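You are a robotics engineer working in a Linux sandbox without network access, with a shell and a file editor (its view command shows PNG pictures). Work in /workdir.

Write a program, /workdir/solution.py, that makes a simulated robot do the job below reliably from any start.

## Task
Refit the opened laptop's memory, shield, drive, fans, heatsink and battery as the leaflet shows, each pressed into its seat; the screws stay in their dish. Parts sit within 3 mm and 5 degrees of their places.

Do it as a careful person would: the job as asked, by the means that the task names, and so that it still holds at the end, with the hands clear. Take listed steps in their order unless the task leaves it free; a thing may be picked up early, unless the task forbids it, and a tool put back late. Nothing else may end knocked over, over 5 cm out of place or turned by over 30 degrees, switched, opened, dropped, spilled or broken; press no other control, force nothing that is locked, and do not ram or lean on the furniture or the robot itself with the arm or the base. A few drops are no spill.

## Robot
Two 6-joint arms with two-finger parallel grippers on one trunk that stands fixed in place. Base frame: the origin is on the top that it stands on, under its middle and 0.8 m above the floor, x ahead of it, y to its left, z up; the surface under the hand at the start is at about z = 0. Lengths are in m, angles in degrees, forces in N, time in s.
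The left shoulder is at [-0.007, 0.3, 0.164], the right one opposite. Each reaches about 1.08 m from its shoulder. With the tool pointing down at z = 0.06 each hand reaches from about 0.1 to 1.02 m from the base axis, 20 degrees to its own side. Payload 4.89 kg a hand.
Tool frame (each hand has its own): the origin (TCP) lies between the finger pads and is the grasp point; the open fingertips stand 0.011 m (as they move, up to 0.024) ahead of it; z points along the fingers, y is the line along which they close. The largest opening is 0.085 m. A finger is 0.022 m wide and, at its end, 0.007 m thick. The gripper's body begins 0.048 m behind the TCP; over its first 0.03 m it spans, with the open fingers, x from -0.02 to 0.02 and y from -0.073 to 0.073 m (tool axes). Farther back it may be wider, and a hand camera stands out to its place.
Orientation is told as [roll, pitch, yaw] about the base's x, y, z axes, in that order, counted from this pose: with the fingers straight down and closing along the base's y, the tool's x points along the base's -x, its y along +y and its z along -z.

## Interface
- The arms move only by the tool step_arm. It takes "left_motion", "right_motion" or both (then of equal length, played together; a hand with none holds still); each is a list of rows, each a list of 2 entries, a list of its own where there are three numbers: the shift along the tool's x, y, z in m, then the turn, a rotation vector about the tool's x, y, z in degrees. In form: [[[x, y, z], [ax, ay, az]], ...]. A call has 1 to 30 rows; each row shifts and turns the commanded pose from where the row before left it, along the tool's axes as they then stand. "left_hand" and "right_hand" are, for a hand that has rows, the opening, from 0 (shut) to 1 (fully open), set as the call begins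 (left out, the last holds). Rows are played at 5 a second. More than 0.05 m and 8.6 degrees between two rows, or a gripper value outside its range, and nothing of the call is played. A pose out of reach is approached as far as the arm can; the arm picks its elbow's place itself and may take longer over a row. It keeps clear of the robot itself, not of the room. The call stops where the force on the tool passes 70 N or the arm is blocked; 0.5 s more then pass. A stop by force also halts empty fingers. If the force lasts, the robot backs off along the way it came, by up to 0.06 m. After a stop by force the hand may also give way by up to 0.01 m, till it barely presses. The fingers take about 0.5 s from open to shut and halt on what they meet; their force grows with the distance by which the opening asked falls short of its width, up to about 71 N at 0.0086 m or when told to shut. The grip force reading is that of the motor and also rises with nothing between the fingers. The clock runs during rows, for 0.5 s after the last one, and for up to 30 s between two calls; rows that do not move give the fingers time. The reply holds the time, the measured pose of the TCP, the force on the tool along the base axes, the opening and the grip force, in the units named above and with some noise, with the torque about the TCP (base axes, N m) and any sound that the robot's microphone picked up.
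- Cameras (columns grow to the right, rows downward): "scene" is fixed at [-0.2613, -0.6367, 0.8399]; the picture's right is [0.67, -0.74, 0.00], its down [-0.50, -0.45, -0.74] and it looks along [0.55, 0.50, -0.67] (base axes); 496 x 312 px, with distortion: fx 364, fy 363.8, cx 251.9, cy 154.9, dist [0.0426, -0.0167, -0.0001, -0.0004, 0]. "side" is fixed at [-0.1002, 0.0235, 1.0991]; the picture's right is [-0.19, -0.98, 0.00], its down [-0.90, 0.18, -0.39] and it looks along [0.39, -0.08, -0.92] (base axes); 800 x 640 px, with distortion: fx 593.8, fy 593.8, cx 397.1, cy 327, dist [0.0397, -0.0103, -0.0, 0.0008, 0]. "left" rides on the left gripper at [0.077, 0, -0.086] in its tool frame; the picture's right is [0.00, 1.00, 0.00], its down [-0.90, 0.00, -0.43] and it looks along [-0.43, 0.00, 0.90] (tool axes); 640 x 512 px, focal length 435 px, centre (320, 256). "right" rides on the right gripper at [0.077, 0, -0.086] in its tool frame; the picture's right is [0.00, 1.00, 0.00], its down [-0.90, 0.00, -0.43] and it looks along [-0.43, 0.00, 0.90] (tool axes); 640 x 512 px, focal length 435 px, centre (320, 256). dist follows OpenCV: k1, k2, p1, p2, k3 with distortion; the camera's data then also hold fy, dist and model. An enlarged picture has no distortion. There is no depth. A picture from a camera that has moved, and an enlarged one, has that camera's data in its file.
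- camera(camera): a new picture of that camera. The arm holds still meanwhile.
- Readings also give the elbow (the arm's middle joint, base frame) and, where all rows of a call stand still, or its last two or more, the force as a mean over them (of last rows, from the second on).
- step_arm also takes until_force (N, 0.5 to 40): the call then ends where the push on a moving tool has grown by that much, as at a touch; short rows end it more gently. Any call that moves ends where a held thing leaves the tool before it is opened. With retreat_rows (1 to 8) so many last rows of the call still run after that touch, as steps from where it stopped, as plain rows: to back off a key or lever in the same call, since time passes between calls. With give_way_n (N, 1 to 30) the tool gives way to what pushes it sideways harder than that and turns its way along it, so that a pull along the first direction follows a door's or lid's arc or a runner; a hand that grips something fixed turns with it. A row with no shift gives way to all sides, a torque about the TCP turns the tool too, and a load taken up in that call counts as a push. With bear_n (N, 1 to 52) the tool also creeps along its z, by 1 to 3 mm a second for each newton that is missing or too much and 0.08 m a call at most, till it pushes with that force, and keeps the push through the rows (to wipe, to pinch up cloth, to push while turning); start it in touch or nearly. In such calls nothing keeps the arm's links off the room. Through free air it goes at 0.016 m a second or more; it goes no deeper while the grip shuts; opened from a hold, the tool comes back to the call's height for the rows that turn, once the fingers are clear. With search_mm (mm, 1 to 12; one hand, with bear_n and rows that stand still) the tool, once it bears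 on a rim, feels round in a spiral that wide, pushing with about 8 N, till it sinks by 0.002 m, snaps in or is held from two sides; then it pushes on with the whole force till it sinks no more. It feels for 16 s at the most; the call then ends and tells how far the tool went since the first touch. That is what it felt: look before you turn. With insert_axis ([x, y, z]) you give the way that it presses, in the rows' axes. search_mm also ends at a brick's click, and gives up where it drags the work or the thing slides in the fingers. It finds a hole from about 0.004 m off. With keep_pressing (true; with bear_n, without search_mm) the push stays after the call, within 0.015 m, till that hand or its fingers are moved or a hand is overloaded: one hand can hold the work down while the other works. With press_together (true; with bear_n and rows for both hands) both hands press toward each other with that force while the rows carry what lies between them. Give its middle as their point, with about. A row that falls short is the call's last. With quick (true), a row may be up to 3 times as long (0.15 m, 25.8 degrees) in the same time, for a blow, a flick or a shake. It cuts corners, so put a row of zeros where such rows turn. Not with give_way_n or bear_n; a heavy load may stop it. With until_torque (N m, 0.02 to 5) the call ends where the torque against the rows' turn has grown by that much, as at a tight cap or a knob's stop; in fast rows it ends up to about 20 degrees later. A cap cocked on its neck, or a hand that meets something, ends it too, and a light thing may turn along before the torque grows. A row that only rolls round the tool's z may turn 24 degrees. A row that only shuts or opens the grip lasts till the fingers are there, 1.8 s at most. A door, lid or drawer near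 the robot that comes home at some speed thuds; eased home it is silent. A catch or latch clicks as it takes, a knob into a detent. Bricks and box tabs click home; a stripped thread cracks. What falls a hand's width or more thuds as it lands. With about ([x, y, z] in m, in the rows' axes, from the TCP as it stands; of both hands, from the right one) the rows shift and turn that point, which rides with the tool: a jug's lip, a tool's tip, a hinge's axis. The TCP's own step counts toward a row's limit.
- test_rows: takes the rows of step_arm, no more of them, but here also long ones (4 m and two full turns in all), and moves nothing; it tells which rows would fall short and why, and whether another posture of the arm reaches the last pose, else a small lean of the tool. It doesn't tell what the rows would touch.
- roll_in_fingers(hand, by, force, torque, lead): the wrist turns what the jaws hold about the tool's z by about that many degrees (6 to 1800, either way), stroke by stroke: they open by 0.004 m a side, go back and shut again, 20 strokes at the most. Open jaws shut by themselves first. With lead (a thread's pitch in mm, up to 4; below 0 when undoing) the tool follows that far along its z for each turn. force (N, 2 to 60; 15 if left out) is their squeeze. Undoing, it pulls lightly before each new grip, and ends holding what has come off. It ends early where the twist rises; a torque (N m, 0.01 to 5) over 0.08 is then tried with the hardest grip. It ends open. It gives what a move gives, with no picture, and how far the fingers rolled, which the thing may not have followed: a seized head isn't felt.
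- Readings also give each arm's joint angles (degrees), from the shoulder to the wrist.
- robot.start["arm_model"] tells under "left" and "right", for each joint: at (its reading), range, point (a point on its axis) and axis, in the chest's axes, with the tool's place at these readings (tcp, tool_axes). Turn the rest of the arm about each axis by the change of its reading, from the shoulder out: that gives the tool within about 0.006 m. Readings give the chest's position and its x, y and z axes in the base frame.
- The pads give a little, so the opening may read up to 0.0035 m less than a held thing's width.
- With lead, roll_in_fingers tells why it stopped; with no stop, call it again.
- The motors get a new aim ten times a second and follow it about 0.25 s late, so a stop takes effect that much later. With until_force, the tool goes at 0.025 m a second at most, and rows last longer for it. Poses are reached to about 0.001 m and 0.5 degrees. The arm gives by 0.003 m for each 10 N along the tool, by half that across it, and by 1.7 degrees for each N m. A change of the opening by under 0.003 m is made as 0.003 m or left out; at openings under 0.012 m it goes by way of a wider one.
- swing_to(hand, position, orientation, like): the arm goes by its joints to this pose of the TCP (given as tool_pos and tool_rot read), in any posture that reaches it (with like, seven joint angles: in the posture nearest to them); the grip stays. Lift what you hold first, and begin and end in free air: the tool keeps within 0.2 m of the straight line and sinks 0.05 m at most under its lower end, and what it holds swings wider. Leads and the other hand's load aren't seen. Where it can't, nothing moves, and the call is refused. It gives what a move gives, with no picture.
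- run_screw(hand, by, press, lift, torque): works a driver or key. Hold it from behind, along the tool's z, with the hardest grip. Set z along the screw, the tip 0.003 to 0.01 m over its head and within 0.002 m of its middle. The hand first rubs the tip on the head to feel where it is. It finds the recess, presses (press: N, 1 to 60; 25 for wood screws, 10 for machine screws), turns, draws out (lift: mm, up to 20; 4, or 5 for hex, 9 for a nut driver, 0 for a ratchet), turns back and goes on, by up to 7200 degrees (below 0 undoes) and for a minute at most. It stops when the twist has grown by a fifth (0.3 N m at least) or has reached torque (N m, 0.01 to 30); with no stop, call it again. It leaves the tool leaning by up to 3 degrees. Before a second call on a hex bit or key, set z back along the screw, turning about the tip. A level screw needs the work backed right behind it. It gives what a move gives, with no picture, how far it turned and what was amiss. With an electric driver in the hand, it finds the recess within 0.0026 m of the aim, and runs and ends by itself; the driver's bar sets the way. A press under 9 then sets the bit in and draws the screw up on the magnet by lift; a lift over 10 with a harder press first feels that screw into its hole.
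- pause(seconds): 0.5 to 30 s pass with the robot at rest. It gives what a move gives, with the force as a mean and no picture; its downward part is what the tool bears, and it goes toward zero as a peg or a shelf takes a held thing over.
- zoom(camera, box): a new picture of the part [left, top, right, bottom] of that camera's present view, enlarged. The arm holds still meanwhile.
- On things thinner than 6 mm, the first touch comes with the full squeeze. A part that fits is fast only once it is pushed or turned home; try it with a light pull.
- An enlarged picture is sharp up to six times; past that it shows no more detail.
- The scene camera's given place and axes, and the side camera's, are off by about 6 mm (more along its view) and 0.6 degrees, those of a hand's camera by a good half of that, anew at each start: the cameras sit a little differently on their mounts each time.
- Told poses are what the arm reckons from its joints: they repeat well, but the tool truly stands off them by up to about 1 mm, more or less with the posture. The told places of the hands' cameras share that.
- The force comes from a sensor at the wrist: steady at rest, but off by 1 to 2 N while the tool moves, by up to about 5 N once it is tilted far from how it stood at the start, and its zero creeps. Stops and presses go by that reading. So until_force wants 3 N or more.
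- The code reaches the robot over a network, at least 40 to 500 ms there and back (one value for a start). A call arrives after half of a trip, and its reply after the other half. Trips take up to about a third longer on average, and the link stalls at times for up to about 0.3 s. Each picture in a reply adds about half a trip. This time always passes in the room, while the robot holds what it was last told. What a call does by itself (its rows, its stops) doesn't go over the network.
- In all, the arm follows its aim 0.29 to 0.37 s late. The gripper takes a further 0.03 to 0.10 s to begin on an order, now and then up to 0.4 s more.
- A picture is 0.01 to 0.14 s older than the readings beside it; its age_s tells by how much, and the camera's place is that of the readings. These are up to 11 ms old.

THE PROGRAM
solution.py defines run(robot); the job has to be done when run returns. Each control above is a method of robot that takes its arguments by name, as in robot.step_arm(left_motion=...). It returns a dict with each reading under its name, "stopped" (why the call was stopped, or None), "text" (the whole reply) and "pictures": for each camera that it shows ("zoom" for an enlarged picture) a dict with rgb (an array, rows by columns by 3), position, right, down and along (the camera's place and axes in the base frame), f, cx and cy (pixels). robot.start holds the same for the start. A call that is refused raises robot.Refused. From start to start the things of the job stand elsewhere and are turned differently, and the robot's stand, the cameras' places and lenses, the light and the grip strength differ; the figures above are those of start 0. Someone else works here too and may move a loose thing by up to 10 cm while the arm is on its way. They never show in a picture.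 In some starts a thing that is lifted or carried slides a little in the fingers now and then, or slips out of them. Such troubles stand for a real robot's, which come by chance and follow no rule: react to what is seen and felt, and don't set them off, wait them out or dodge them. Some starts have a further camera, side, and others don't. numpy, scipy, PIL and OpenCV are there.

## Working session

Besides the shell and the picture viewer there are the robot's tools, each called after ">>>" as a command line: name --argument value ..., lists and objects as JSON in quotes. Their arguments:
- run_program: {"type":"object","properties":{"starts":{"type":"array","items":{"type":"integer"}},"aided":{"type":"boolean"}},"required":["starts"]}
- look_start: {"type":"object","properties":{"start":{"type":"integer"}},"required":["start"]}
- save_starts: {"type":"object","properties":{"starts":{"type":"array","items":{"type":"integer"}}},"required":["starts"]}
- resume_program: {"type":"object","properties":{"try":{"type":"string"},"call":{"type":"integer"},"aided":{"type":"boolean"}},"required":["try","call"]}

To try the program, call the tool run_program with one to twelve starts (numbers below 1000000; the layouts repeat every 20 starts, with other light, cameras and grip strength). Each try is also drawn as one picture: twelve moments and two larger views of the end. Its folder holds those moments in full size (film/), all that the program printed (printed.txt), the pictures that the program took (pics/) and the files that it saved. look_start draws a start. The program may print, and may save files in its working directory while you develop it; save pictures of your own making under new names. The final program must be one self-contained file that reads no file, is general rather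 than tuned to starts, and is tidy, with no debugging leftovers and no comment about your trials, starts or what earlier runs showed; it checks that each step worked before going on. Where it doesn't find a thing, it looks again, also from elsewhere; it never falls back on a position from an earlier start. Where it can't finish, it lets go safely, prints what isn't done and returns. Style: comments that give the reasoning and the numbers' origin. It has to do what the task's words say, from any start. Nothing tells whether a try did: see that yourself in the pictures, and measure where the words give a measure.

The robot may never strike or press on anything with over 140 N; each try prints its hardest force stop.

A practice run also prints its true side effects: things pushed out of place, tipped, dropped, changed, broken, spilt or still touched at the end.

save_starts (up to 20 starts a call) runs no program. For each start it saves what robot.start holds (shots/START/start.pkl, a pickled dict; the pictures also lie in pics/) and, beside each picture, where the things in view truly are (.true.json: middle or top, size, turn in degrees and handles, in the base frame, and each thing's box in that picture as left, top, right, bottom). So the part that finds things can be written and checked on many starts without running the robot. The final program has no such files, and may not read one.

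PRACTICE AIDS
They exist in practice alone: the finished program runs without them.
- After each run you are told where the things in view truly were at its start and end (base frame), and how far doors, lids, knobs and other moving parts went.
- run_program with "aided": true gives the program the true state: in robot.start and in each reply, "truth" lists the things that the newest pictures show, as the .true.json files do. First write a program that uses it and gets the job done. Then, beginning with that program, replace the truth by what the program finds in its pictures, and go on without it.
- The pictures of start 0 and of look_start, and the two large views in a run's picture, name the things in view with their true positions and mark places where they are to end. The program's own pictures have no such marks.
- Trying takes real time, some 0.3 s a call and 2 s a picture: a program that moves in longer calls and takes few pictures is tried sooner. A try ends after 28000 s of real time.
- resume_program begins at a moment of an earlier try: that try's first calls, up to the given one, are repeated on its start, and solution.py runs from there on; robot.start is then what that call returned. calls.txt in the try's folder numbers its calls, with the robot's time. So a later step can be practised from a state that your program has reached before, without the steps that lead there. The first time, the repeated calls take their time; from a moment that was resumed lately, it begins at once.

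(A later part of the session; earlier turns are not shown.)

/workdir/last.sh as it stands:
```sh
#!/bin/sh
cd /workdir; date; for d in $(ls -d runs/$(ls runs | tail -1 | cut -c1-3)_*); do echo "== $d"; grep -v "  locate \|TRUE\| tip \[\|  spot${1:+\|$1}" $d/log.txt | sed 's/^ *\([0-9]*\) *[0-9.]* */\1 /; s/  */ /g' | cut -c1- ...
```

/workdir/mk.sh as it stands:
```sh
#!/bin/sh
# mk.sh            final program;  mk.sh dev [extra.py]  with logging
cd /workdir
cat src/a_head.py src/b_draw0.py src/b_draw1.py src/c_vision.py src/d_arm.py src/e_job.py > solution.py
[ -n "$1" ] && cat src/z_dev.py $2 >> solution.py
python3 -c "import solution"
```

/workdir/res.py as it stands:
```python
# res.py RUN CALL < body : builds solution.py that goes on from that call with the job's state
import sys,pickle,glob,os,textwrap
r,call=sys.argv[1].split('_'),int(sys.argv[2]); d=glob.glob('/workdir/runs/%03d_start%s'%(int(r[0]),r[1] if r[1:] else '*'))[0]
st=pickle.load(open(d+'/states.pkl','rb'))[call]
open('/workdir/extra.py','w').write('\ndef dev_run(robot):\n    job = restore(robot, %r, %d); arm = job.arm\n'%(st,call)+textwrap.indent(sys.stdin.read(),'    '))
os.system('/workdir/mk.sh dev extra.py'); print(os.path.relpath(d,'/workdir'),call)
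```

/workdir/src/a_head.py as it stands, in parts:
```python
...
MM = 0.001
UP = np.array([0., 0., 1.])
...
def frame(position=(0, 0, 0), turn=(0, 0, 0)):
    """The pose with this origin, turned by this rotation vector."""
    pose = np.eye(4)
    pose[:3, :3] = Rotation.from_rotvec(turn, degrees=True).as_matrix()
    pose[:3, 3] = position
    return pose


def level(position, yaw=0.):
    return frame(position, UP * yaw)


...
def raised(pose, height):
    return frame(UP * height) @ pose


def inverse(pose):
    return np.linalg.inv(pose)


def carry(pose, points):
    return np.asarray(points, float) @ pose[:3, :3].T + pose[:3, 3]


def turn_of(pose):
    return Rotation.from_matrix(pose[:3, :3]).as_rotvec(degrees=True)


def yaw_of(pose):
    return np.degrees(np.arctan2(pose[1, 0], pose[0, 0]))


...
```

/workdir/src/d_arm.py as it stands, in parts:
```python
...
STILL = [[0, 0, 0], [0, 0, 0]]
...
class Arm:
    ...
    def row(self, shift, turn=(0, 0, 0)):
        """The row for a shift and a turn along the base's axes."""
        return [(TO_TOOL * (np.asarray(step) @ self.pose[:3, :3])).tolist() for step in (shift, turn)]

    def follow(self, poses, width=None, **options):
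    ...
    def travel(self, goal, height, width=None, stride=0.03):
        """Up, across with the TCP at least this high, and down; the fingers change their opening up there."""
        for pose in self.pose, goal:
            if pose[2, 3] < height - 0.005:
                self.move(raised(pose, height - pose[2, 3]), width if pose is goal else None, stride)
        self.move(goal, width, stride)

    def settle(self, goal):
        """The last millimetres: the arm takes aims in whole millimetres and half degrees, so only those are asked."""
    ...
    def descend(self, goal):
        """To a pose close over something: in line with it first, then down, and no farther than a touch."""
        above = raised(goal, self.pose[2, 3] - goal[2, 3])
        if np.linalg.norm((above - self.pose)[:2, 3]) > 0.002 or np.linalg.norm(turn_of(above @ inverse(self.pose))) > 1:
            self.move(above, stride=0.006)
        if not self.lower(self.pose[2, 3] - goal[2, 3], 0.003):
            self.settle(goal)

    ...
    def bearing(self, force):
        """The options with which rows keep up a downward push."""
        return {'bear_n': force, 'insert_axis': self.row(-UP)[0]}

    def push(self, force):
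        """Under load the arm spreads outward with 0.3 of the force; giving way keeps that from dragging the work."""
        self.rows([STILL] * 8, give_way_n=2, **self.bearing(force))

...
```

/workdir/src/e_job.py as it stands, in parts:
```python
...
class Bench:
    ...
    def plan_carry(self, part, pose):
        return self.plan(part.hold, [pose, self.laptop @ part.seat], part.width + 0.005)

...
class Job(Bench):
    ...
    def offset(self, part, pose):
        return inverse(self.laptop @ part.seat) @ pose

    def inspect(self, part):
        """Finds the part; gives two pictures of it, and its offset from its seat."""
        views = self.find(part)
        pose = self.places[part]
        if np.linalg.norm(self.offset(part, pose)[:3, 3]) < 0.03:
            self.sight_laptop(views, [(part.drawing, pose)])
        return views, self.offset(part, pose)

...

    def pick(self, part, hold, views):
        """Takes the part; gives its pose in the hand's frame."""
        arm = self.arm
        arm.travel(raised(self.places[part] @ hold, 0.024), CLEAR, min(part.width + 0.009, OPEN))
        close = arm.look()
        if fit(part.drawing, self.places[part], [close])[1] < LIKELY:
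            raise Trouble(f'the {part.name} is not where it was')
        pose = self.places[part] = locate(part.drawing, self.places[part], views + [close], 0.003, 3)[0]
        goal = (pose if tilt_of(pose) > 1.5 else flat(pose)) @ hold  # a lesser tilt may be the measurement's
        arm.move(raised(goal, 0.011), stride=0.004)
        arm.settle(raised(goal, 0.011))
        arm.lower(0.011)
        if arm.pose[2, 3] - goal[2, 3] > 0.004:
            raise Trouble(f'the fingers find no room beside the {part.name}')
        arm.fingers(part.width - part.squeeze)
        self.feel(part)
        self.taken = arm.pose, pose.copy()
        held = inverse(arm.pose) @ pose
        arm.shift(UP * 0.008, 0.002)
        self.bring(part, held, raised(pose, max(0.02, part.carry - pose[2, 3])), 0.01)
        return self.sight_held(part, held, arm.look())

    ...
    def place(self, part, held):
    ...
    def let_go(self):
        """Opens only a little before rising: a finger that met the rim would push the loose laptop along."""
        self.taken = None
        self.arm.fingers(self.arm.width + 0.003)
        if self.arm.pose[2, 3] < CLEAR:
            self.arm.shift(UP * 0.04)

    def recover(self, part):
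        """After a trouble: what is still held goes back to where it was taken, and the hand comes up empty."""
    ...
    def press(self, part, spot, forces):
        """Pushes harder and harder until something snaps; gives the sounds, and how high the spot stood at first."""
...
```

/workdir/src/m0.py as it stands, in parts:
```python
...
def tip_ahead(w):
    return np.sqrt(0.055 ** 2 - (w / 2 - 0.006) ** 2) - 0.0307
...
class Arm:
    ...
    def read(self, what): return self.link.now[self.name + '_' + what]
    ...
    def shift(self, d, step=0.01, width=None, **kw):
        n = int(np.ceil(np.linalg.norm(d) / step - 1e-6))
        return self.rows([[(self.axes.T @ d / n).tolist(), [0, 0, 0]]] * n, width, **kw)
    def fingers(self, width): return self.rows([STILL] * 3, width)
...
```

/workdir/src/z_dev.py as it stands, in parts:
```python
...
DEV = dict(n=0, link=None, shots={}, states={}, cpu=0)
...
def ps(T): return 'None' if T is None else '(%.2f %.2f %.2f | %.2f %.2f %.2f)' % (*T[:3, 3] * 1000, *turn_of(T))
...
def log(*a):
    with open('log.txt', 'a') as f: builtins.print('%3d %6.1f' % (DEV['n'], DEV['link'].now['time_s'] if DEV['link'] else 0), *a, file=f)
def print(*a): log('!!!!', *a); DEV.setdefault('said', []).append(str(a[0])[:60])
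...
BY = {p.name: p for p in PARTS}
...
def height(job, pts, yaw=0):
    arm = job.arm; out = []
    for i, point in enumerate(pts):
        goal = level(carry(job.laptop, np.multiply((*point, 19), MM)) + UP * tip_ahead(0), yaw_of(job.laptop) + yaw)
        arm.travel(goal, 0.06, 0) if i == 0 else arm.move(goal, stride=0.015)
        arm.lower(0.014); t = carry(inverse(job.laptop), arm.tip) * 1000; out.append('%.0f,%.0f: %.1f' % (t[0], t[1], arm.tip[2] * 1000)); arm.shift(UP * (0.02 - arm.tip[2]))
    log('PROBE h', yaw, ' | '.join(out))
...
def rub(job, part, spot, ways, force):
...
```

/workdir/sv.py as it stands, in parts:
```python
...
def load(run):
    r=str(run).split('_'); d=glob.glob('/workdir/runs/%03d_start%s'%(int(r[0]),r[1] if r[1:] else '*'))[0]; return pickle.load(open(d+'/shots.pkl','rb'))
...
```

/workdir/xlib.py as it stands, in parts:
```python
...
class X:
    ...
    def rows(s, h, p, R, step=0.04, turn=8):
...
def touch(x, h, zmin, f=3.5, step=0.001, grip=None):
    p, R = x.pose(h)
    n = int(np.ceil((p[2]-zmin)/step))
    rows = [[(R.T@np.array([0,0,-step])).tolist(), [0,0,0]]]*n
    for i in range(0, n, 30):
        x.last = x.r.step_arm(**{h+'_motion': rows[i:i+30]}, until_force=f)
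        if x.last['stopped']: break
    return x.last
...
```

```bash
cd /workdir && python3 - <<'EOF'
p='src/e_job.py'; s=open(p).read()
s=s.replace('''    def pick(self, part, hold, views):
        """Takes the part; gives its pose in the hand's frame."""
''','''    def grasp(self, part, hold, views):
        """Shuts the fingers on the part; gives its pose in the hand's frame."""
''')
s=s.replace('''        held = inverse(arm.pose) @ pose
        arm.shift(UP * 0.008, 0.002)
''','''        return inverse(arm.pose) @ pose

    def pick(self, part, hold, views):
        arm, held, pose = self.arm, self.grasp(part, hold, views), self.places[part]
        arm.shift(UP * 0.008, 0.002)
''')
open(p,'w').write(s)
EOF
cat >> src/z_dev.py <<'EOF'
def reseat(job, H, views, up=1.5, shift=1, down=1.0):
    arm = job.arm; _, hold = job.plan_carry(H, job.places[H]); held = job.grasp(H, hold, views)
    def note(w):
        o = job.offset(H, arm.pose @ held); f = lambda y: '%.1f,%.1f,%.1f' % tuple(carry(o, (0, y * MM, 0)) * 1000 - [0, y, 0])
        log('LAND', w, 'L', f(165), 'R', f(-165), 'ry %.1f' % turn_of(o)[1], arm.read('contact_force'), arm.read('torque')[0], ''.join(x[0] for x in job.link.sounds[DEV['ns']:])); DEV['ns'] = len(job.link.sounds)
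    note('gripped')
    S = job.laptop @ H.seat; P = carry(arm.pose @ held, (0, -0.161, 0)); start = arm.pose
    def at(t, y): return frame(P + S[:3, 1] * y * MM, S[:3, 0] * t) @ frame(-P) @ start
    arm.follow([at(t, 0) for t in np.linspace(0, up, 4)[1:]]); note('up')
    arm.follow([at(up, shift)] * 2); note('shifted')
    arm.follow([at(t, shift) for t in np.linspace(up, -down, 7)[1:]] + [at(-down, shift)]); note('down')
    job.places[H] = arm.pose @ held; job.let_go()
    job.inspect(H); job.press(H, np.array([0.018, 0.165, 0]), [12])
    return job.inspect(H)
EOF
python3 res.py 64_6 485 <<'EOF'
H = BY['heatsink']; H.aim = level((-0.0005, -0.0005, 0))
views, off = job.inspect(H)
for k in range(9):
    try:
        if off[2, 3] < 0.003 and turn_of(off)[0] > 0.5 and off[1, 3] < -0.0003: views, off = reseat(job, H, views)
        else:
            log('LAND anew'); _, hold = job.plan_carry(H, job.places[H]); job.place(H, job.pick(H, hold, views)); views, off = job.inspect(H)
    except Trouble as t: print(t); job.recover(H); views, off = job.inspect(H)
EOF
```

```text
runs/064_start6 485
```

>>> resume_program --try "runs/064_start6" --call 485

```text
start 6: the program ran to its end; ended at 1532 s after 272 calls; force stops 0; side effects: none; picture: runs/077_start6/film.png
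truly, at the start (base frame, m): memory module middle [0.235, 0.12, 0.016], turned -90.0 degrees; memory shield middle [0.17, 0.12, 0.013], turned -90.0 degrees; teal ssd middle [0.203, 0.025, 0.016], turned 0.0 degrees; brown cooling fan middle [0.191, 0.317, 0.018], turned -90.0 degrees; black cooling fan middle [0.195, 0.227, 0.018], turned -90.0 degrees; heatsink middle [0.342, 0.181, 0.016], turned -90.0 degrees; laptop battery middle [0.548, -0.434, 0.003], turned 95.0 degrees; red antenna lead middle [0.362, -0.503, 0.045], turned to 150.0 degrees (shut 0.0, open 150.0); keyboard ribbon cable middle [0.338, -0.314, 0.009], turned to -0.0 degrees (shut 0.0, open 50.0); sensor ribbon cable middle [0.327, -0.35, 0.01], turned to -0.0 degrees (shut 0.0, open 50.0); usb board ribbon cable middle [0.331, -0.38, 0.009], turned to -0.0 degrees (shut 0.0, open 50.0); backlight ribbon cable middle [0.326, -0.339, 0.01], turned to -0.0 degrees (shut 0.0, open 50.0); keyboard connector latch middle [0.314, -0.314, 0.012], turned to -0.0 degrees (shut 0.0, open 90.0); touchpad ribbon cable middle [0.338, -0.276, 0.009], turned to -0.0 degrees (shut 0.0, open 50.0); bit magnetiser middle [0.435, -0.021, 0.01], turned -90.0 degrees; laptop lid middle [0.299, -0.3, 0.003], turned to -0.0 degrees (shut 0.0, open 135.0)
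truly, at the end (base frame, m): memory module middle [0.226, -0.269, 0.012], turned -89.0 degrees; memory shield middle [0.224, -0.269, 0.012], turned -90.0 degrees; teal ssd middle [0.188, -0.303, 0.012], turned -90.0 degrees; brown cooling fan middle [0.271, -0.182, 0.011], turned -91.0 degrees; black cooling fan middle [0.274, -0.407, 0.011], turned -93.0 degrees; heatsink middle [0.261, -0.3, 0.016], turned -90.0 degrees; laptop battery middle [0.548, -0.434, 0.003], turned 95.0 degrees; opened laptop middle [0.298, -0.3, 0.012], turned -90.0 degrees; blue precision screwdriver middle [0.152, -0.287, 0.011], turned 1.0 degrees; keyboard connector latch middle [0.314, -0.314, 0.012], turned to -0.0 degrees (shut 0.0, open 90.0); backlight connector latch middle [0.315, -0.339, 0.012], turned to -0.0 degrees (shut 0.0, open 90.0); touchpad connector latch middle [0.314, -0.276, 0.012], turned to -0.0 degrees (shut 0.0, open 90.0); laptop lid middle [0.299, -0.3, 0.003], turned to -0.0 degrees (shut 0.0, open 135.0); sensor connector latch middle [0.314, -0.35, 0.012], turned to -0.0 degrees (shut 0.0, open 90.0); backlight ribbon cable middle [0.326, -0.339, 0.01], turned to -0.0 degrees (shut 0.0, open 50.0); usb board connector latch middle [0.314, -0.379, 0.012], turned to -0.0 degrees (shut 0.0, open 90.0)
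truly, parts that move: red antenna lead turns from 0 (shut) to 150 (open) degrees: 150 at the start, 150 to 150 on the way, 150 at the end; keyboard ribbon cable turns from 0 (shut) to 50 (open) degrees: -0 at the start, -0 to -0 on the way, -0 at the end; sensor ribbon cable turns from 0 (shut) to 50 (open) degrees: -0 at the start, -0 to -0 on the way, -0 at the end; usb board ribbon cable turns from 0 (shut) to 50 (open) degrees: -0 at the start, -0 to -0 on the way, -0 at the end; backlight ribbon cable turns from 0 (shut) to 50 (open) degrees: -0 at the start, -0 to -0 on the way, -0 at the end; keyboard connector latch turns from 0 (shut) to 90 (open) degrees: -0 at the start, -0 to -0 on the way, -0 at the end; touchpad ribbon cable turns from 0 (shut) to 50 (open) degrees: -0 at the start, -0 to -0 on the way, 0 at the end; laptop lid turns from 0 (shut) to 135 (open) degrees: -0 at the start, -0 to -0 on the way, -0 at the end
real 658 s; 0 troubles; ssssspspspsppspssppsspsppspssps 5 seated
```

```bash
cd /workdir && ./last.sh "dither\|>> p\| offset " | sed 's/heatsink left//; s/LAND //'
```

```text
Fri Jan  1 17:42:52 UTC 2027
== runs/077_start6
489 INSPECT  (-0.16 -0.53 2.38 | 0.74 -0.23 -0.14)
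495 gripped L 0.3,-0.5,4.4 R -0.6,-0.4,0.5 ry -0.2 [-0.2, 1.7, 3.0] -0.22 
496 up L 0.7,-0.8,10.2 R -0.8,-0.6,-0.6 ry 0.1 [-0.5, 3.8, 0.6] -0.19 
497 shifted L -0.2,0.1,12.8 R -0.5,0.4,0.2 ry -0.3 [-0.3, -1.3, -0.3] -0.31 
498 down L 0.6,0.1,2.6 R -1.4,0.1,1.5 ry -0.4 [-1.4, -3.0, 1.6] -0.04 
505 INSPECT  (0.11 -0.46 2.45 | 0.73 0.06 -0.34)
514 PRESSED heatsink 165 proud 4.18 left 0.2 t:18.41 12:17.09['pop'] 10:17.01 2:17.91 
519 INSPECT  (-0.16 -0.75 2.36 | 0.66 0.20 -0.35)
526 gripped L 1.0,-0.5,4.0 R -1.4,-0.5,1.2 ry 0.5 [-0.6, 1.3, 2.6] -0.16 
527 up L 0.7,-0.6,8.3 R -1.1,-0.5,0.3 ry 0.7 [0.1, 1.0, -0.9] -0.33 
528 shifted L 0.9,-0.6,13.5 R -1.6,-0.3,1.4 ry 0.4 [-0.1, -2.7, -0.8] -0.26 
529 down L 0.5,0.3,3.1 R -1.9,0.3,1.9 ry 0.3 [1.0, -2.8, 1.4] 0.05 
536 INSPECT  (-0.12 -0.62 2.27 | 0.59 0.36 -0.39)
544 PRESSED heatsink 165 proud 3.56 left 0.0 t:17.83 12:17.09 10:17.09 2:17.43 
549 INSPECT  (-0.06 -0.62 2.29 | 0.55 0.63 -0.44)
555 gripped L 2.2,-0.4,3.1 R -2.0,-0.4,1.6 ry 1.7 [2.6, 1.4, 0.8] -0.14 p
556 up L 2.1,-0.4,10.3 R -1.6,-0.3,0.7 ry 1.9 [1.4, 1.4, -0.8] -0.3 s
557 shifted L 0.5,-0.5,11.7 R -2.0,-0.3,0.9 ry 1.9 [1.5, 1.1, -0.2] -0.17 
558 down L 4.3,-0.1,0.5 R -3.4,-0.0,3.0 ry 1.6 [-1.8, -2.7, 2.2] 0.03 p
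565 INSPECT  (-0.09 -0.39 2.54 | 0.28 -0.23 -1.21)
573 PRESSED heatsink 165 proud 3.35 left -0.6 t:17.79 12:16.43 10:16.38 2:16.91['snap'] 
578 INSPECT  (-0.21 -0.47 4.01 | -0.19 -0.66 -1.32)
578 anew
608 INSPECT  (-0.33 -1.10 4.76 | 0.20 -0.56 0.13)
608 anew
643 INSPECT  (0.25 -0.92 4.45 | -0.07 -0.33 0.20)
643 anew
675 INSPECT  (0.48 -0.51 2.08 | 0.52 0.41 -0.63)
682 gripped L 3.3,-0.3,3.9 R -2.3,-0.3,1.1 ry 1.3 [-0.9, 1.0, 5.9] 0.05 sppsspspp
683 up L 2.5,-0.5,8.3 R -2.0,-0.3,-0.2 ry 1.5 [0.0, 0.9, 2.2] -0.25 
684 shifted L 3.8,0.4,14.3 R -2.4,0.7,0.6 ry 1.2 [1.1, -0.2, -1.0] -0.12 
685 down L 3.3,-0.0,1.2 R -2.9,0.0,3.1 ry 1.4 [-1.7, -0.6, 4.1] 0.09 
692 INSPECT  (0.15 -0.46 2.69 | 0.39 0.12 -0.98)
700 PRESSED heatsink 165 proud 3.57 left 0.0 t:17.79 12:16.59 10:16.59 2:17.53['snap'] 
705 INSPECT  (0.06 -0.59 4.02 | -0.21 -0.47 -1.12)
705 anew
731 INSPECT  (0.24 -0.56 3.99 | -0.22 0.23 -0.17)
731 anew
757 INSPECT  (0.18 -0.11 4.67 | 0.00 -0.52 -0.02)
```

```bash
cd /workdir && cat >> src/z_dev.py <<'EOF'
def terrain(job, H, grid, spot=(-44, 116), width=9.6):
    arm = job.arm; P = job.places[H]; p = carry(P, np.multiply((*spot, -0.6), MM)); top = p[2]; p[2] += tip_ahead(width * MM) - 0.0032
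    goal = level(p, yaw_of(P) + 90)
    arm.travel(raised(goal, 0.02), 0.06, (width + 6) * MM); arm.descend(raised(goal, 0.006)); arm.descend(goal); arm.fingers((width - 5) * MM); t0 = arm.tip; start = arm.pose
    log('PINCH top %.1f tip %.1f w %.1f g %.0f' % (top * 1000, t0[2] * 1000, arm.width * 1000, arm.read('grasp_force')), (arm.pose - goal)[:3, 3] * 1000, arm.read('contact_force'))
    for dx, dy in grid:
        up = frame((dx * MM, dy * MM, 0.0025)) @ start
        arm.shift(UP * (up[2, 3] - arm.pose[2, 3])); arm.follow([up]); arm.settle(up); a = (arm.tip - t0) * 1000; Fa = arm.read('contact_force')
        arm.rows([arm.row(-UP * MM)] * 7 + [STILL] * 2, until_force=5); b = (arm.tip - t0) * 1000; Fb = arm.read('contact_force')
        arm.rows([STILL] * 4, **arm.bearing(5)); c = (arm.tip - t0) * 1000
        log('MAP', dx, dy, 'up %.1f,%.1f,%.1f F%.0f,%.0f' % (*a, *Fa[:2]), '| dn %.1f,%.1f,%.1f' % tuple(b), '| bear %.1f,%.1f,%.1f F%.1f,%.1f,%.1f T%.2f,%.2f' % (*c, *arm.read('contact_force'), *arm.read('torque')[:2]), 'w%.1f' % (arm.width * 1000), ''.join(x[0] for x in job.link.sounds[DEV['ns']:])); DEV['ns'] = len(job.link.sounds)
    job.let_go()
EOF
python3 res.py 64_6 485 <<'EOF'
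H = BY['heatsink']
views, off = job.inspect(H)
terrain(job, H, [(0, 0), (0, 1), (-1, 1), (-1, 0), (-2, 0), (-2, 1), (-3, 1), (-3, 0), (0, 0), (1, 1), (0, 2), (-2, 2), (-4, 1), (0, -1), (-2, -1), (0, 0), (-1, 1)])
job.inspect(H); job.press(H, np.array([0.018, 0.165, 0]), [12]); job.inspect(H)
EOF
```

```text
runs/064_start6 485
```

>>> resume_program --try "runs/064_start6" --call 485

```text
start 6: the program ran to its end; ended at 1216 s after 138 calls; force stops 0; side effects: none; picture: runs/078_start6/film.png
truly, at the start (base frame, m): memory module middle [0.235, 0.12, 0.016], turned -90.0 degrees; memory shield middle [0.17, 0.12, 0.013], turned -90.0 degrees; teal ssd middle [0.203, 0.025, 0.016], turned 0.0 degrees; brown cooling fan middle [0.191, 0.317, 0.018], turned -90.0 degrees; black cooling fan middle [0.195, 0.227, 0.018], turned -90.0 degrees; heatsink middle [0.342, 0.181, 0.016], turned -90.0 degrees; laptop battery middle [0.548, -0.434, 0.003], turned 95.0 degrees; red antenna lead middle [0.362, -0.503, 0.045], turned to 150.0 degrees (shut 0.0, open 150.0); keyboard ribbon cable middle [0.338, -0.314, 0.009], turned to -0.0 degrees (shut 0.0, open 50.0); sensor ribbon cable middle [0.327, -0.35, 0.01], turned to -0.0 degrees (shut 0.0, open 50.0); usb board ribbon cable middle [0.331, -0.38, 0.009], turned to -0.0 degrees (shut 0.0, open 50.0); backlight ribbon cable middle [0.326, -0.339, 0.01], turned to -0.0 degrees (shut 0.0, open 50.0); keyboard connector latch middle [0.314, -0.314, 0.012], turned to -0.0 degrees (shut 0.0, open 90.0); touchpad ribbon cable middle [0.338, -0.276, 0.009], turned to -0.0 degrees (shut 0.0, open 50.0); bit magnetiser middle [0.435, -0.021, 0.01], turned -90.0 degrees; laptop lid middle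 [0.299, -0.3, 0.003], turned to -0.0 degrees (shut 0.0, open 135.0)
truly, at the end (base frame, m): memory shield middle [0.222, -0.272, 0.012], turned -90.0 degrees; teal ssd middle [0.187, -0.307, 0.012], turned -90.0 degrees; brown cooling fan middle [0.269, -0.186, 0.011], turned -91.0 degrees; black cooling fan middle [0.272, -0.411, 0.011], turned -90.0 degrees; heatsink middle [0.26, -0.304, 0.013], turned -90.0 degrees; laptop battery middle [0.548, -0.434, 0.003], turned 95.0 degrees; opened laptop middle [0.296, -0.303, 0.012], turned -90.0 degrees; keyboard connector latch middle [0.313, -0.317, 0.012], turned to -0.0 degrees (shut 0.0, open 90.0); blue precision screwdriver middle [0.152, -0.287, 0.011], turned 1.0 degrees; backlight connector latch middle [0.313, -0.342, 0.012], turned to -0.0 degrees (shut 0.0, open 90.0); touchpad connector latch middle [0.312, -0.279, 0.012], turned to -0.0 degrees (shut 0.0, open 90.0); laptop lid middle [0.297, -0.303, 0.003], turned to -0.0 degrees (shut 0.0, open 135.0); sensor connector latch middle [0.313, -0.353, 0.012], turned to -0.0 degrees (shut 0.0, open 90.0); backlight ribbon cable middle [0.324, -0.342, 0.01], turned to -0.0 degrees (shut 0.0, open 50.0); sensor ribbon cable middle [0.325, -0.353, 0.01], turned to -0.0 degrees (shut 0.0, open 50.0); usb board connector latch middle [0.312, -0.382, 0.012], turned to -0.0 degrees (shut 0.0, open 90.0)
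truly, parts that move: red antenna lead turns from 0 (shut) to 150 (open) degrees: 150 at the start, 150 to 150 on the way, 150 at the end; keyboard ribbon cable turns from 0 (shut) to 50 (open) degrees: -0 at the start, -0 to -0 on the way, -0 at the end; sensor ribbon cable turns from 0 (shut) to 50 (open) degrees: -0 at the start, -0 to -0 on the way, -0 at the end; usb board ribbon cable turns from 0 (shut) to 50 (open) degrees: -0 at the start, -0 to -0 on the way, -0 at the end; backlight ribbon cable turns from 0 (shut) to 50 (open) degrees: -0 at the start, -0 to -0 on the way, -0 at the end; keyboard connector latch turns from 0 (shut) to 90 (open) degrees: -0 at the start, -0 to -0 on the way, -0 at the end; touchpad ribbon cable turns from 0 (shut) to 50 (open) degrees: -0 at the start, -0 to -0 on the way, -0 at the end; laptop lid turns from 0 (shut) to 135 (open) degrees: -0 at the start, -0 to -0 on the way, -0 at the end
real 447 s; 0 troubles; ssssspspspspspspspp 5 seated
```

```bash
cd /workdir && ./last.sh "dither\|>> p\| offset " | sed 's/heatsink left//; s/LAND //'; grep PINCH runs/078*/log.txt
```

```text
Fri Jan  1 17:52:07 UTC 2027
== runs/078_start6
489 INSPECT  (0.06 -0.43 2.40 | 0.67 0.30 -0.20)
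498 PINCH top 17.6 tip 14.3 w 10.8 g 36 [ 0.45 0.14 -0.14] [2.7, 2.5, 0.7]
502 MAP 0 0 up 0.5,-0.2,2.5 F1,3 | dn 0.3,0.1,-0.4 | bear 0.4,0.0,-0.6 F1.0,5.9,4.4 T-0.02,-0.12 w10.8 
508 MAP 0 1 up -0.5,0.5,2.9 F2,0 | dn 0.2,0.3,-0.5 | bear 0.1,0.2,-0.6 F2.6,1.5,3.6 T-0.05,-0.10 w10.3 p
513 MAP -1 1 up -0.6,0.7,2.0 F5,0 | dn -0.8,0.5,-0.5 | bear -0.8,0.5,-0.6 F4.7,-0.4,4.3 T-0.05,-0.20 w10.3 
520 MAP -1 0 up -1.2,0.1,2.3 F1,6 | dn -0.4,-0.3,-0.8 | bear -0.4,-0.2,-0.9 F-0.8,5.3,6.3 T-0.02,-0.12 w10.3 
524 MAP -2 0 up -1.6,-0.2,2.2 F3,4 | dn -1.6,-0.4,-1.0 | bear -1.6,-0.5,-1.1 F2.1,5.6,4.3 T-0.09,-0.13 w10.3 
532 MAP -2 1 up -1.5,1.1,2.1 F4,-2 | dn -1.7,0.6,-0.2 | bear -1.7,0.8,-0.4 F3.1,-1.2,4.4 T-0.17,-0.07 w10.3 s
539 MAP -3 1 up -2.8,1.5,2.4 F4,0 | dn -2.7,1.3,-0.4 | bear -2.7,1.4,-0.5 F3.0,2.5,3.5 T-0.15,-0.14 w9.9 
546 MAP -3 0 up -3.5,0.1,2.6 F-2,7 | dn -3.3,0.1,2.4 | bear -3.1,0.1,2.3 F-2.3,8.1,5.7 T0.03,0.06 w9.9 ps
551 MAP 0 0 up 0.0,-0.2,2.4 F-4,7 | dn 0.3,-0.2,2.3 | bear 0.7,-0.3,2.2 F-2.9,8.3,5.7 T-0.08,0.00 w9.9 
559 MAP 1 1 up 0.6,1.0,2.2 F0,0 | dn 0.6,0.5,0.0 | bear 0.5,0.5,-0.1 F0.3,-1.7,4.7 T-0.13,0.07 w9.9 p
564 MAP 0 2 up 0.2,2.2,2.9 F1,-3 | dn 0.6,1.8,0.6 | bear 0.6,1.6,0.1 F0.4,-2.4,5.3 T-0.19,0.02 w9.9 s
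568 MAP -2 2 up -1.8,2.1,2.9 F2,-4 | dn -1.9,2.0,0.6 | bear -1.9,2.0,0.5 F0.1,-1.7,5.3 T-0.15,0.03 w9.9 
576 MAP -4 1 up -3.9,0.8,2.8 F1,5 | dn -4.0,0.8,2.4 | bear -4.3,0.4,2.1 F0.0,1.6,3.2 T-0.07,-0.07 w9.9 
582 MAP 0 -1 up -0.4,-0.6,2.2 F-4,6 | dn -0.5,-0.5,2.3 | bear -0.3,-0.5,2.2 F-3.7,7.2,4.6 T0.04,0.10 w9.7 
590 MAP -2 -1 up -2.6,-1.2,3.1 F1,6 | dn -2.2,-1.4,2.3 | bear -2.1,-1.5,2.2 F-0.9,7.6,5.1 T0.08,-0.06 w9.9 
597 MAP 0 0 up -0.4,0.2,2.4 F0,0 | dn -0.4,0.2,2.2 | bear -0.4,0.1,2.2 F-1.0,2.0,5.2 T-0.15,-0.09 w9.7 
601 MAP -1 1 up -0.5,0.7,2.2 F0,-1 | dn -0.6,1.0,0.4 | bear -0.4,0.5,0.0 F0.1,-2.1,3.4 T-0.10,0.02 w9.7 p
608 INSPECT  (0.80 -0.25 2.37 | 0.72 0.52 -0.87)
618 PRESSED heatsink 165 proud 4.89 left 0.1 t:19.09 12:17.63['pop'] 10:17.63 2:17.69 
623 INSPECT  (0.49 -0.65 2.30 | 0.56 0.63 -0.78)
498 1017.6 PINCH top 17.6 tip 14.3 w 10.8 g 36 [ 0.45  0.14 -0.14] [2.7, 2.5, 0.7]
```

```bash
cd /workdir && python3 res.py 64_6 485 <<'EOF'
H = BY['heatsink']; H.aim = level((0, 0.0006, 0))
views, off = job.inspect(H)
for k in range(5):
    try:
        log('LAND anew'); a, hold = job.plan_carry(H, job.places[H]); job.place(H, job.pick(H, hold, views)); log('RELEASED', ps(job.offset(H, job.places[H])))
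        views, off = job.inspect(H)
        job.press(H, np.array([0.035, 0.165, 0]), [15]); views, off = job.inspect(H)
        if off[2, 3] > 0.0025 and turn_of(off)[0] < 0.2:
            rub(job, H, (12.5, 30, 0.2) if k % 2 == 0 else (-43, -110, 0.7), [(0, -1)] * 3, 8)
            views, off = job.inspect(H); job.press(H, np.array([0.035, 0.165, 0]), [12]); views, off = job.inspect(H)
    except Trouble as t: print(t); job.recover(H); views, off = job.inspect(H)
EOF
```

```text
runs/064_start6 485
```

>>> resume_program --try "runs/064_start6" --call 485

```text
start 6: the program ran to its end; ended at 1506 s after 273 calls; force stops 0; side effects: none; picture: runs/079_start6/film.png
truly, at the start (base frame, m): memory module middle [0.235, 0.12, 0.016], turned -90.0 degrees; memory shield middle [0.17, 0.12, 0.013], turned -90.0 degrees; teal ssd middle [0.203, 0.025, 0.016], turned 0.0 degrees; brown cooling fan middle [0.191, 0.317, 0.018], turned -90.0 degrees; black cooling fan middle [0.195, 0.227, 0.018], turned -90.0 degrees; heatsink middle [0.342, 0.181, 0.016], turned -90.0 degrees; laptop battery middle [0.548, -0.434, 0.003], turned 95.0 degrees; red antenna lead middle [0.362, -0.503, 0.045], turned to 150.0 degrees (shut 0.0, open 150.0); keyboard ribbon cable middle [0.338, -0.314, 0.009], turned to -0.0 degrees (shut 0.0, open 50.0); sensor ribbon cable middle [0.327, -0.35, 0.01], turned to -0.0 degrees (shut 0.0, open 50.0); usb board ribbon cable middle [0.331, -0.38, 0.009], turned to -0.0 degrees (shut 0.0, open 50.0); backlight ribbon cable middle [0.326, -0.339, 0.01], turned to -0.0 degrees (shut 0.0, open 50.0); keyboard connector latch middle [0.314, -0.314, 0.012], turned to -0.0 degrees (shut 0.0, open 90.0); touchpad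 ribbon cable middle [0.338, -0.276, 0.009], turned to -0.0 degrees (shut 0.0, open 50.0); bit magnetiser middle [0.435, -0.021, 0.01], turned -90.0 degrees; laptop lid middle [0.299, -0.3, 0.003], turned to -0.0 degrees (shut 0.0, open 135.0)
truly, at the end (base frame, m): memory shield middle [0.225, -0.267, 0.012], turned -90.0 degrees; teal ssd middle [0.189, -0.301, 0.012], turned -90.0 degrees; brown cooling fan middle [0.272, -0.181, 0.011], turned -90.0 degrees; black cooling fan middle [0.274, -0.406, 0.011], turned -90.0 degrees; heatsink middle [0.262, -0.299, 0.013], turned -90.0 degrees; laptop battery middle [0.548, -0.434, 0.003], turned 95.0 degrees; opened laptop middle [0.298, -0.298, 0.012], turned -90.0 degrees; keyboard connector latch middle [0.315, -0.312, 0.012], turned to -0.0 degrees (shut 0.0, open 90.0); blue precision screwdriver middle [0.152, -0.287, 0.011], turned 1.0 degrees; backlight connector latch middle [0.315, -0.337, 0.012], turned to -0.0 degrees (shut 0.0, open 90.0); touchpad connector latch middle [0.314, -0.274, 0.012], turned to -0.0 degrees (shut 0.0, open 90.0); laptop lid middle [0.299, -0.298, 0.003], turned to -0.0 degrees (shut 0.0, open 135.0); sensor connector latch middle [0.315, -0.348, 0.012], turned to -0.0 degrees (shut 0.0, open 90.0); backlight ribbon cable middle [0.326, -0.337, 0.01], turned to -0.0 degrees (shut 0.0, open 50.0); usb board connector latch middle [0.314, -0.378, 0.012], turned to -0.0 degrees (shut 0.0, open 90.0); sensor ribbon cable middle [0.327, -0.348, 0.01], turned to -0.0 degrees (shut 0.0, open 50.0)
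truly, parts that move: red antenna lead turns from 0 (shut) to 150 (open) degrees: 150 at the start, 150 to 150 on the way, 150 at the end; keyboard ribbon cable turns from 0 (shut) to 50 (open) degrees: -0 at the start, -0 to -0 on the way, 0 at the end; sensor ribbon cable turns from 0 (shut) to 50 (open) degrees: -0 at the start, -0 to -0 on the way, -0 at the end; usb board ribbon cable turns from 0 (shut) to 50 (open) degrees: -0 at the start, -0 to -0 on the way, 0 at the end; backlight ribbon cable turns from 0 (shut) to 50 (open) degrees: -0 at the start, -0 to -0 on the way, -0 at the end; keyboard connector latch turns from 0 (shut) to 90 (open) degrees: -0 at the start, -0 to -0 on the way, -0 at the end; touchpad ribbon cable turns from 0 (shut) to 50 (open) degrees: -0 at the start, -0 to -0 on the way, 0 at the end; laptop lid turns from 0 (shut) to 135 (open) degrees: -0 at the start, -0 to -0 on the way, -0 at the end
real 797 s; 1 troubles; ssssspspspsp 5 seated
```

```bash
cd /workdir && ./last.sh "dither\|>> p\| offset " | sed 's/heatsink left//; s/LAND //'
```

```text
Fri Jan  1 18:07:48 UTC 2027
== runs/079_start6
489 INSPECT  (0.04 -0.45 2.40 | 0.70 0.16 -0.19)
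489 anew
519 RELEASED (0.38 0.52 7.49 | 0.26 0.45 -0.02)
524 INSPECT  (0.19 -0.90 4.97 | -0.12 0.01 0.02)
534 PRESSED heatsink 165 proud 3.53 left -0.3 t:17.61 15:16.60 10:16.60 2:17.35 
539 INSPECT  (-0.27 -0.72 4.12 | 0.02 -0.21 -0.07)
554 RUB (12.5, 30, 0.2) t17.53 | 0.1,-0.1 z17.43 F-1,2,8 |0-1 0.1,-0.1 z17.43 F-1,2,8 |0-1 -0.1,-0.4 z17.43 F1,4,8 |0-1 0.0,-2.1 z17.63 F0,4,8 | 0.1,-2.1 z17.63 F-1,0,4 | 0.0,-2.1 z17.63 F-1,0,4
559 INSPECT  (-0.17 -0.72 2.50 | 0.70 0.31 -0.12)
568 PRESSED heatsink 165 proud 3.72 left 0.1 t:17.91 12:17.63 10:17.63 2:18.01 
573 INSPECT  (-0.26 -0.72 2.44 | 0.70 0.14 -0.14)
573 anew
596 RELEASED (0.49 -0.02 7.25 | -0.08 0.33 0.01)
601 INSPECT  (0.91 -1.02 4.98 | 0.04 0.38 -0.07)
610 PRESSED heatsink 165 proud 4.65 left 0.1 t:18.61 15:17.51 10:17.21['pop'] 2:17.71 
615 INSPECT  (-0.17 -0.68 2.32 | 0.62 0.40 -0.30)
615 anew
638 RELEASED (-0.31 0.24 6.67 | -0.17 0.33 -0.26)
643 INSPECT  (0.33 -0.44 2.43 | 0.61 0.47 -0.26)
655 PRESSED heatsink 165 proud 4.22 left 0.1 t:18.41 15:17.43 10:17.39 2:17.91 
660 INSPECT  (-0.20 -0.68 2.22 | 0.62 0.19 -0.39)
660 anew
698 RELEASED (0.02 0.20 7.23 | 0.04 0.26 -0.21)
703 INSPECT  (0.07 -0.95 4.81 | -0.38 -0.31 -0.13)
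712 PRESSED heatsink 165 proud 3.13 left 0.0 t:17.51 15:17.13 10:17.07 2:17.73 
717 INSPECT  (-0.11 -0.75 2.31 | 0.61 0.31 -0.19)
717 anew
741 RELEASED (0.09 0.78 7.77 | 0.08 0.10 -0.14)
746 INSPECT  (-0.61 -0.25 5.48 | 1.50 0.52 -0.06)
751 !!!! the heatsink is not under the fingers
758 INSPECT  (0.15 -0.53 1.88 | 0.48 0.24 -0.53)
```

```bash
cd /workdir && for r in 035_start0 035_start12 035_start2 057_start0 057_start2 057_start6 064_start0 064_start2 064_start6; do echo $r; grep "INSPECT b[rl][a-z]* fan" runs/$r/log.txt | awk '{x=substr($7,2)+0; y=$8+0; if (x*x+y*y<25) print}' | sed 's/^ *\([0-9]*\) *[0-9.]* */\1 /; s/  */ /g; s/INSPECT //; s/ fan//' | head -6 | paste - - ; done
```

```text
035_start0
248 brown right (-0.29 1.05 0.81 | -0.06 -0.50 0.91)	259 brown right (-0.32 1.04 -0.08 | -0.43 -0.70 0.92)
300 black left (0.56 -0.16 0.72 | -0.27 0.15 0.30)	311 black left (0.12 -0.44 -0.34 | -0.29 -0.14 0.35)
035_start12
220 brown left (-0.19 1.00 0.95 | -0.35 -0.40 0.82)	234 brown left (-0.28 1.16 -0.39 | -0.76 -0.12 0.93)
270 black left (0.22 -0.08 0.53 | -0.93 0.35 -0.23)	281 black left (0.23 -0.47 -0.54 | -0.63 0.62 -0.16)
035_start2
057_start0
057_start2
057_start6
064_start0
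627 brown right (0.25 -0.47 1.04 | 0.00 -0.35 -0.16)	643 brown right (-0.02 -0.20 -0.10 | 0.09 -0.18 -0.15)
692 black left (0.20 0.36 0.90 | -0.99 -0.27 0.55)	704 black left (-0.06 -0.01 -0.17 | -0.63 0.21 0.44)
064_start2
443 brown right (0.42 -0.22 0.94 | 0.58 -0.18 0.08)	455 brown right (0.04 -0.24 -0.27 | 0.38 -0.19 0.07)
500 black left (0.14 -0.27 0.92 | -1.11 -0.50 -0.14)	516 black left (-0.18 0.10 0.05 | -1.53 -0.09 -0.14)
064_start6
253 brown right (0.38 -0.34 1.03 | 0.28 -0.17 0.19)	266 brown right (-0.07 -0.12 -0.16 | -0.33 -0.38 0.10)
310 black left (0.15 -0.01 1.22 | -1.64 0.17 -0.23)	325 black left (-0.04 0.28 -0.09 | -1.45 1.11 -0.37)
```

```bash
cd /workdir && python3 - <<'EOF'
import json,glob
for s in (0,2,6,12):
    d={}
    for f in glob.glob('shots/%d/**/*.true.json'%s,recursive=True):
        j=json.load(open(f)); j=j if isinstance(j,list) else j.get('things',j)
        for t in j: d[t['name']]=t
    print(s,[(k[:9],d[k].get('yaw'),d[k].get('centre')) for k in d if k in('heatsink','opened laptop','brown cooling fan','black cooling fan')])
print(d['heatsink'])
EOF
for r in 064_start0 064_start2 064_start6; do echo $r; grep "INSPECT \(b[rl][a-z]* fan\|heatsink\|memory\|shield\)" runs/$r/log.txt | awk '!s[$4]++' | sed 's/^ *\([0-9]*\) *[0-9.]* */\1 /; s/  */ /g; s/INSPECT //'; done
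```

```text
0 [('brown coo', -90.0, [0.191, 0.317, 0.018]), ('black coo', -90.0, [0.195, 0.227, 0.018]), ('heatsink', -90.0, [0.342, 0.181, 0.016])]
2 [('brown coo', -91.0, [0.186, 0.931, 0.018]), ('black coo', -91.0, [0.189, 0.841, 0.018]), ('heatsink', -91.0, [0.336, 0.793, 0.016])]
6 [('brown coo', -90.0, [0.191, 0.317, 0.018]), ('black coo', -90.0, [0.195, 0.227, 0.018]), ('heatsink', -90.0, [0.342, 0.181, 0.016])]
12 [('brown coo', -89.0, [0.233, 0.677, 0.018]), ('black coo', -89.0, [0.239, 0.586, 0.018]), ('heatsink', -89.0, [0.387, 0.543, 0.016]), ('opened la', -90.0, [0.348, 0.05, 0.012])]
{'name': 'heatsink', 'centre': [0.387, 0.543, 0.016], 'size': [0.353, 0.113, 0.007], 'yaw': -89.0, 'tilt': 1, 'foot_top_z': [0.01, 0.022], 'box': [0, 266, 141, 340]}
064_start0
20 memory left (11.32 389.00 4.86 | -0.05 0.21 -0.30)
348 shield left (-53.21 389.06 0.07 | -0.12 -0.03 -0.13)
600 brown fan right (-69.56 500.89 6.58 | -0.62 0.54 -0.85)
647 black fan right (-76.64 634.42 6.74 | -0.79 -0.40 -0.13)
708 heatsink left (84.72 480.09 4.66 | -0.78 0.17 -0.36)
064_start2
23 memory left (4.13 401.99 4.88 | -0.12 0.25 -0.78)
316 shield left (-60.05 402.61 1.53 | -0.12 0.31 -0.60)
382 brown fan left (-74.39 513.68 5.63 | -0.19 0.31 -1.57)
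467 black fan left (-82.03 647.77 6.22 | -1.36 0.40 -0.87)
520 heatsink left (78.00 491.70 3.12 | -0.99 0.16 -0.87)
064_start6
20 memory left (11.58 389.06 4.67 | -0.28 0.50 -0.35)
164 shield left (-52.54 388.93 -0.16 | -0.15 -0.20 -0.07)
225 brown fan right (-73.85 500.87 6.11 | -0.22 -0.15 -1.10)
270 black fan right (-79.31 634.17 6.53 | -1.33 0.39 -0.10)
329 heatsink left (85.36 480.36 4.73 | -0.76 0.33 -0.38)
```

```bash
cd /workdir && cat >> src/z_dev.py <<'EOF'
def wedge(job, part, spot, ways, light, forces):
    arm = job.arm; job.touch(part, np.multiply(spot, MM)); arm = job.arm; t0 = arm.tip; out = [arm.name + ' t%.2f' % (t0[2] * 1000)]
    def note(w=''):
        d = (arm.tip - t0) * 1000; out.append('%s %.1f,%.1f z%.1f F%.0f,%.0f,%.0f%s' % (w, d[0], d[1], job.height() * 1000, *arm.read('contact_force'), ''.join(x[0] for x in job.link.sounds[DEV['ns']:]))); DEV['ns'] = len(job.link.sounds)
    arm.push(light); note()
    for w in ways:
        arm.rows([arm.row(np.multiply((*w, 0), MM))] + [STILL] * 3, **arm.bearing(light)); note('%d%d' % w)
    for f in forces: arm.push(f); note()
    arm.shift(UP * 0.02, 0.005); log('WEDGE', spot, ' |'.join(out))
EOF
python3 res.py 64_6 485 <<'EOF'
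H = BY['heatsink']; H.aim = level((0, 0.0016, 0))
views, off = job.inspect(H)
for k in range(4):
    try:
        log('LAND anew'); a, hold = job.plan_carry(H, job.places[H]); job.place(H, job.pick(H, hold, views)); log('RELEASED', ps(job.offset(H, job.places[H])))
        views, off = job.inspect(H)
        if off[1, 3] < -0.0003: continue
        job.press(H, np.array([0.035, 0.165, 0]), [12]); views, off = job.inspect(H)
        wedge(job, H, (12.5, 55, 0.2), [(0, -1)] * 3, 10, [25, 45, 25, 10, 2])
        views, off = job.inspect(H); job.press(H, np.array([0.035, 0.165, 0]), [12]); views, off = job.inspect(H)
    except Trouble as t: print(t); job.recover(H); views, off = job.inspect(H)
EOF
```

```text
runs/064_start6 485
```

>>> resume_program --try "runs/064_start6" --call 485

```text
start 6: the program ran to its end; ended at 1645 s after 334 calls; force stops 0; side effects: none; picture: runs/080_start6/film.png
truly, at the start (base frame, m): memory module middle [0.235, 0.12, 0.016], turned -90.0 degrees; memory shield middle [0.17, 0.12, 0.013], turned -90.0 degrees; teal ssd middle [0.203, 0.025, 0.016], turned 0.0 degrees; brown cooling fan middle [0.191, 0.317, 0.018], turned -90.0 degrees; black cooling fan middle [0.195, 0.227, 0.018], turned -90.0 degrees; heatsink middle [0.342, 0.181, 0.016], turned -90.0 degrees; laptop battery middle [0.548, -0.434, 0.003], turned 95.0 degrees; red antenna lead middle [0.362, -0.503, 0.045], turned to 150.0 degrees (shut 0.0, open 150.0); keyboard ribbon cable middle [0.338, -0.314, 0.009], turned to -0.0 degrees (shut 0.0, open 50.0); sensor ribbon cable middle [0.327, -0.35, 0.01], turned to -0.0 degrees (shut 0.0, open 50.0); usb board ribbon cable middle [0.331, -0.38, 0.009], turned to -0.0 degrees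 (shut 0.0, open 50.0); backlight ribbon cable middle [0.326, -0.339, 0.01], turned to -0.0 degrees (shut 0.0, open 50.0); keyboard connector latch middle [0.314, -0.314, 0.012], turned to -0.0 degrees (shut 0.0, open 90.0); touchpad ribbon cable middle [0.338, -0.276, 0.009], turned to -0.0 degrees (shut 0.0, open 50.0); bit magnetiser middle [0.435, -0.021, 0.01], turned -90.0 degrees; laptop lid middle [0.299, -0.3, 0.003], turned to -0.0 degrees (shut 0.0, open 135.0)
truly, at the end (base frame, m): memory shield middle [0.227, -0.262, 0.012], turned -90.0 degrees; teal ssd middle [0.191, -0.296, 0.012], turned -91.0 degrees; brown cooling fan middle [0.275, -0.176, 0.011], turned -91.0 degrees; black cooling fan middle [0.275, -0.401, 0.011], turned -91.0 degrees; heatsink middle [0.264, -0.294, 0.013], turned -91.0 degrees; laptop battery middle [0.548, -0.434, 0.003], turned 95.0 degrees; opened laptop middle [0.301, -0.294, 0.012], turned -91.0 degrees; keyboard connector latch middle [0.317, -0.308, 0.012], turned to -0.0 degrees (shut 0.0, open 90.0); blue precision screwdriver middle [0.152, -0.287, 0.011], turned 1.0 degrees; backlight connector latch middle [0.317, -0.333, 0.012], turned to -0.0 degrees (shut 0.0, open 90.0); sensor connector latch middle [0.317, -0.344, 0.012], turned to -0.0 degrees (shut 0.0, open 90.0); laptop lid middle [0.302, -0.294, 0.003], turned to -0.0 degrees (shut 0.0, open 135.0); touchpad connector latch middle [0.317, -0.27, 0.012], turned to -0.0 degrees (shut 0.0, open 90.0); backlight ribbon cable middle [0.328, -0.333, 0.01], turned to -0.0 degrees (shut 0.0, open 50.0); usb board connector latch middle [0.316, -0.373, 0.012], turned to -0.0 degrees (shut 0.0, open 90.0); sensor ribbon cable middle [0.329, -0.344, 0.01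], turned to -0.0 degrees (shut 0.0, open 50.0)
truly, parts that move: red antenna lead turns from 0 (shut) to 150 (open) degrees: 150 at the start, 150 to 150 on the way, 150 at the end; keyboard ribbon cable turns from 0 (shut) to 50 (open) degrees: -0 at the start, -0 to -0 on the way, -0 at the end; sensor ribbon cable turns from 0 (shut) to 50 (open) degrees: -0 at the start, -0 to -0 on the way, -0 at the end; usb board ribbon cable turns from 0 (shut) to 50 (open) degrees: -0 at the start, -0 to -0 on the way, -0 at the end; backlight ribbon cable turns from 0 (shut) to 50 (open) degrees: -0 at the start, -0 to -0 on the way, -0 at the end; keyboard connector latch turns from 0 (shut) to 90 (open) degrees: -0 at the start, -0 to -0 on the way, -0 at the end; touchpad ribbon cable turns from 0 (shut) to 50 (open) degrees: -0 at the start, -0 to -0 on the way, 0 at the end; laptop lid turns from 0 (shut) to 135 (open) degrees: -0 at the start, -0 to -0 on the way, -0 at the end
real 1173 s; 0 troubles; ssssspspspspspspsppspsp 5 seated
```

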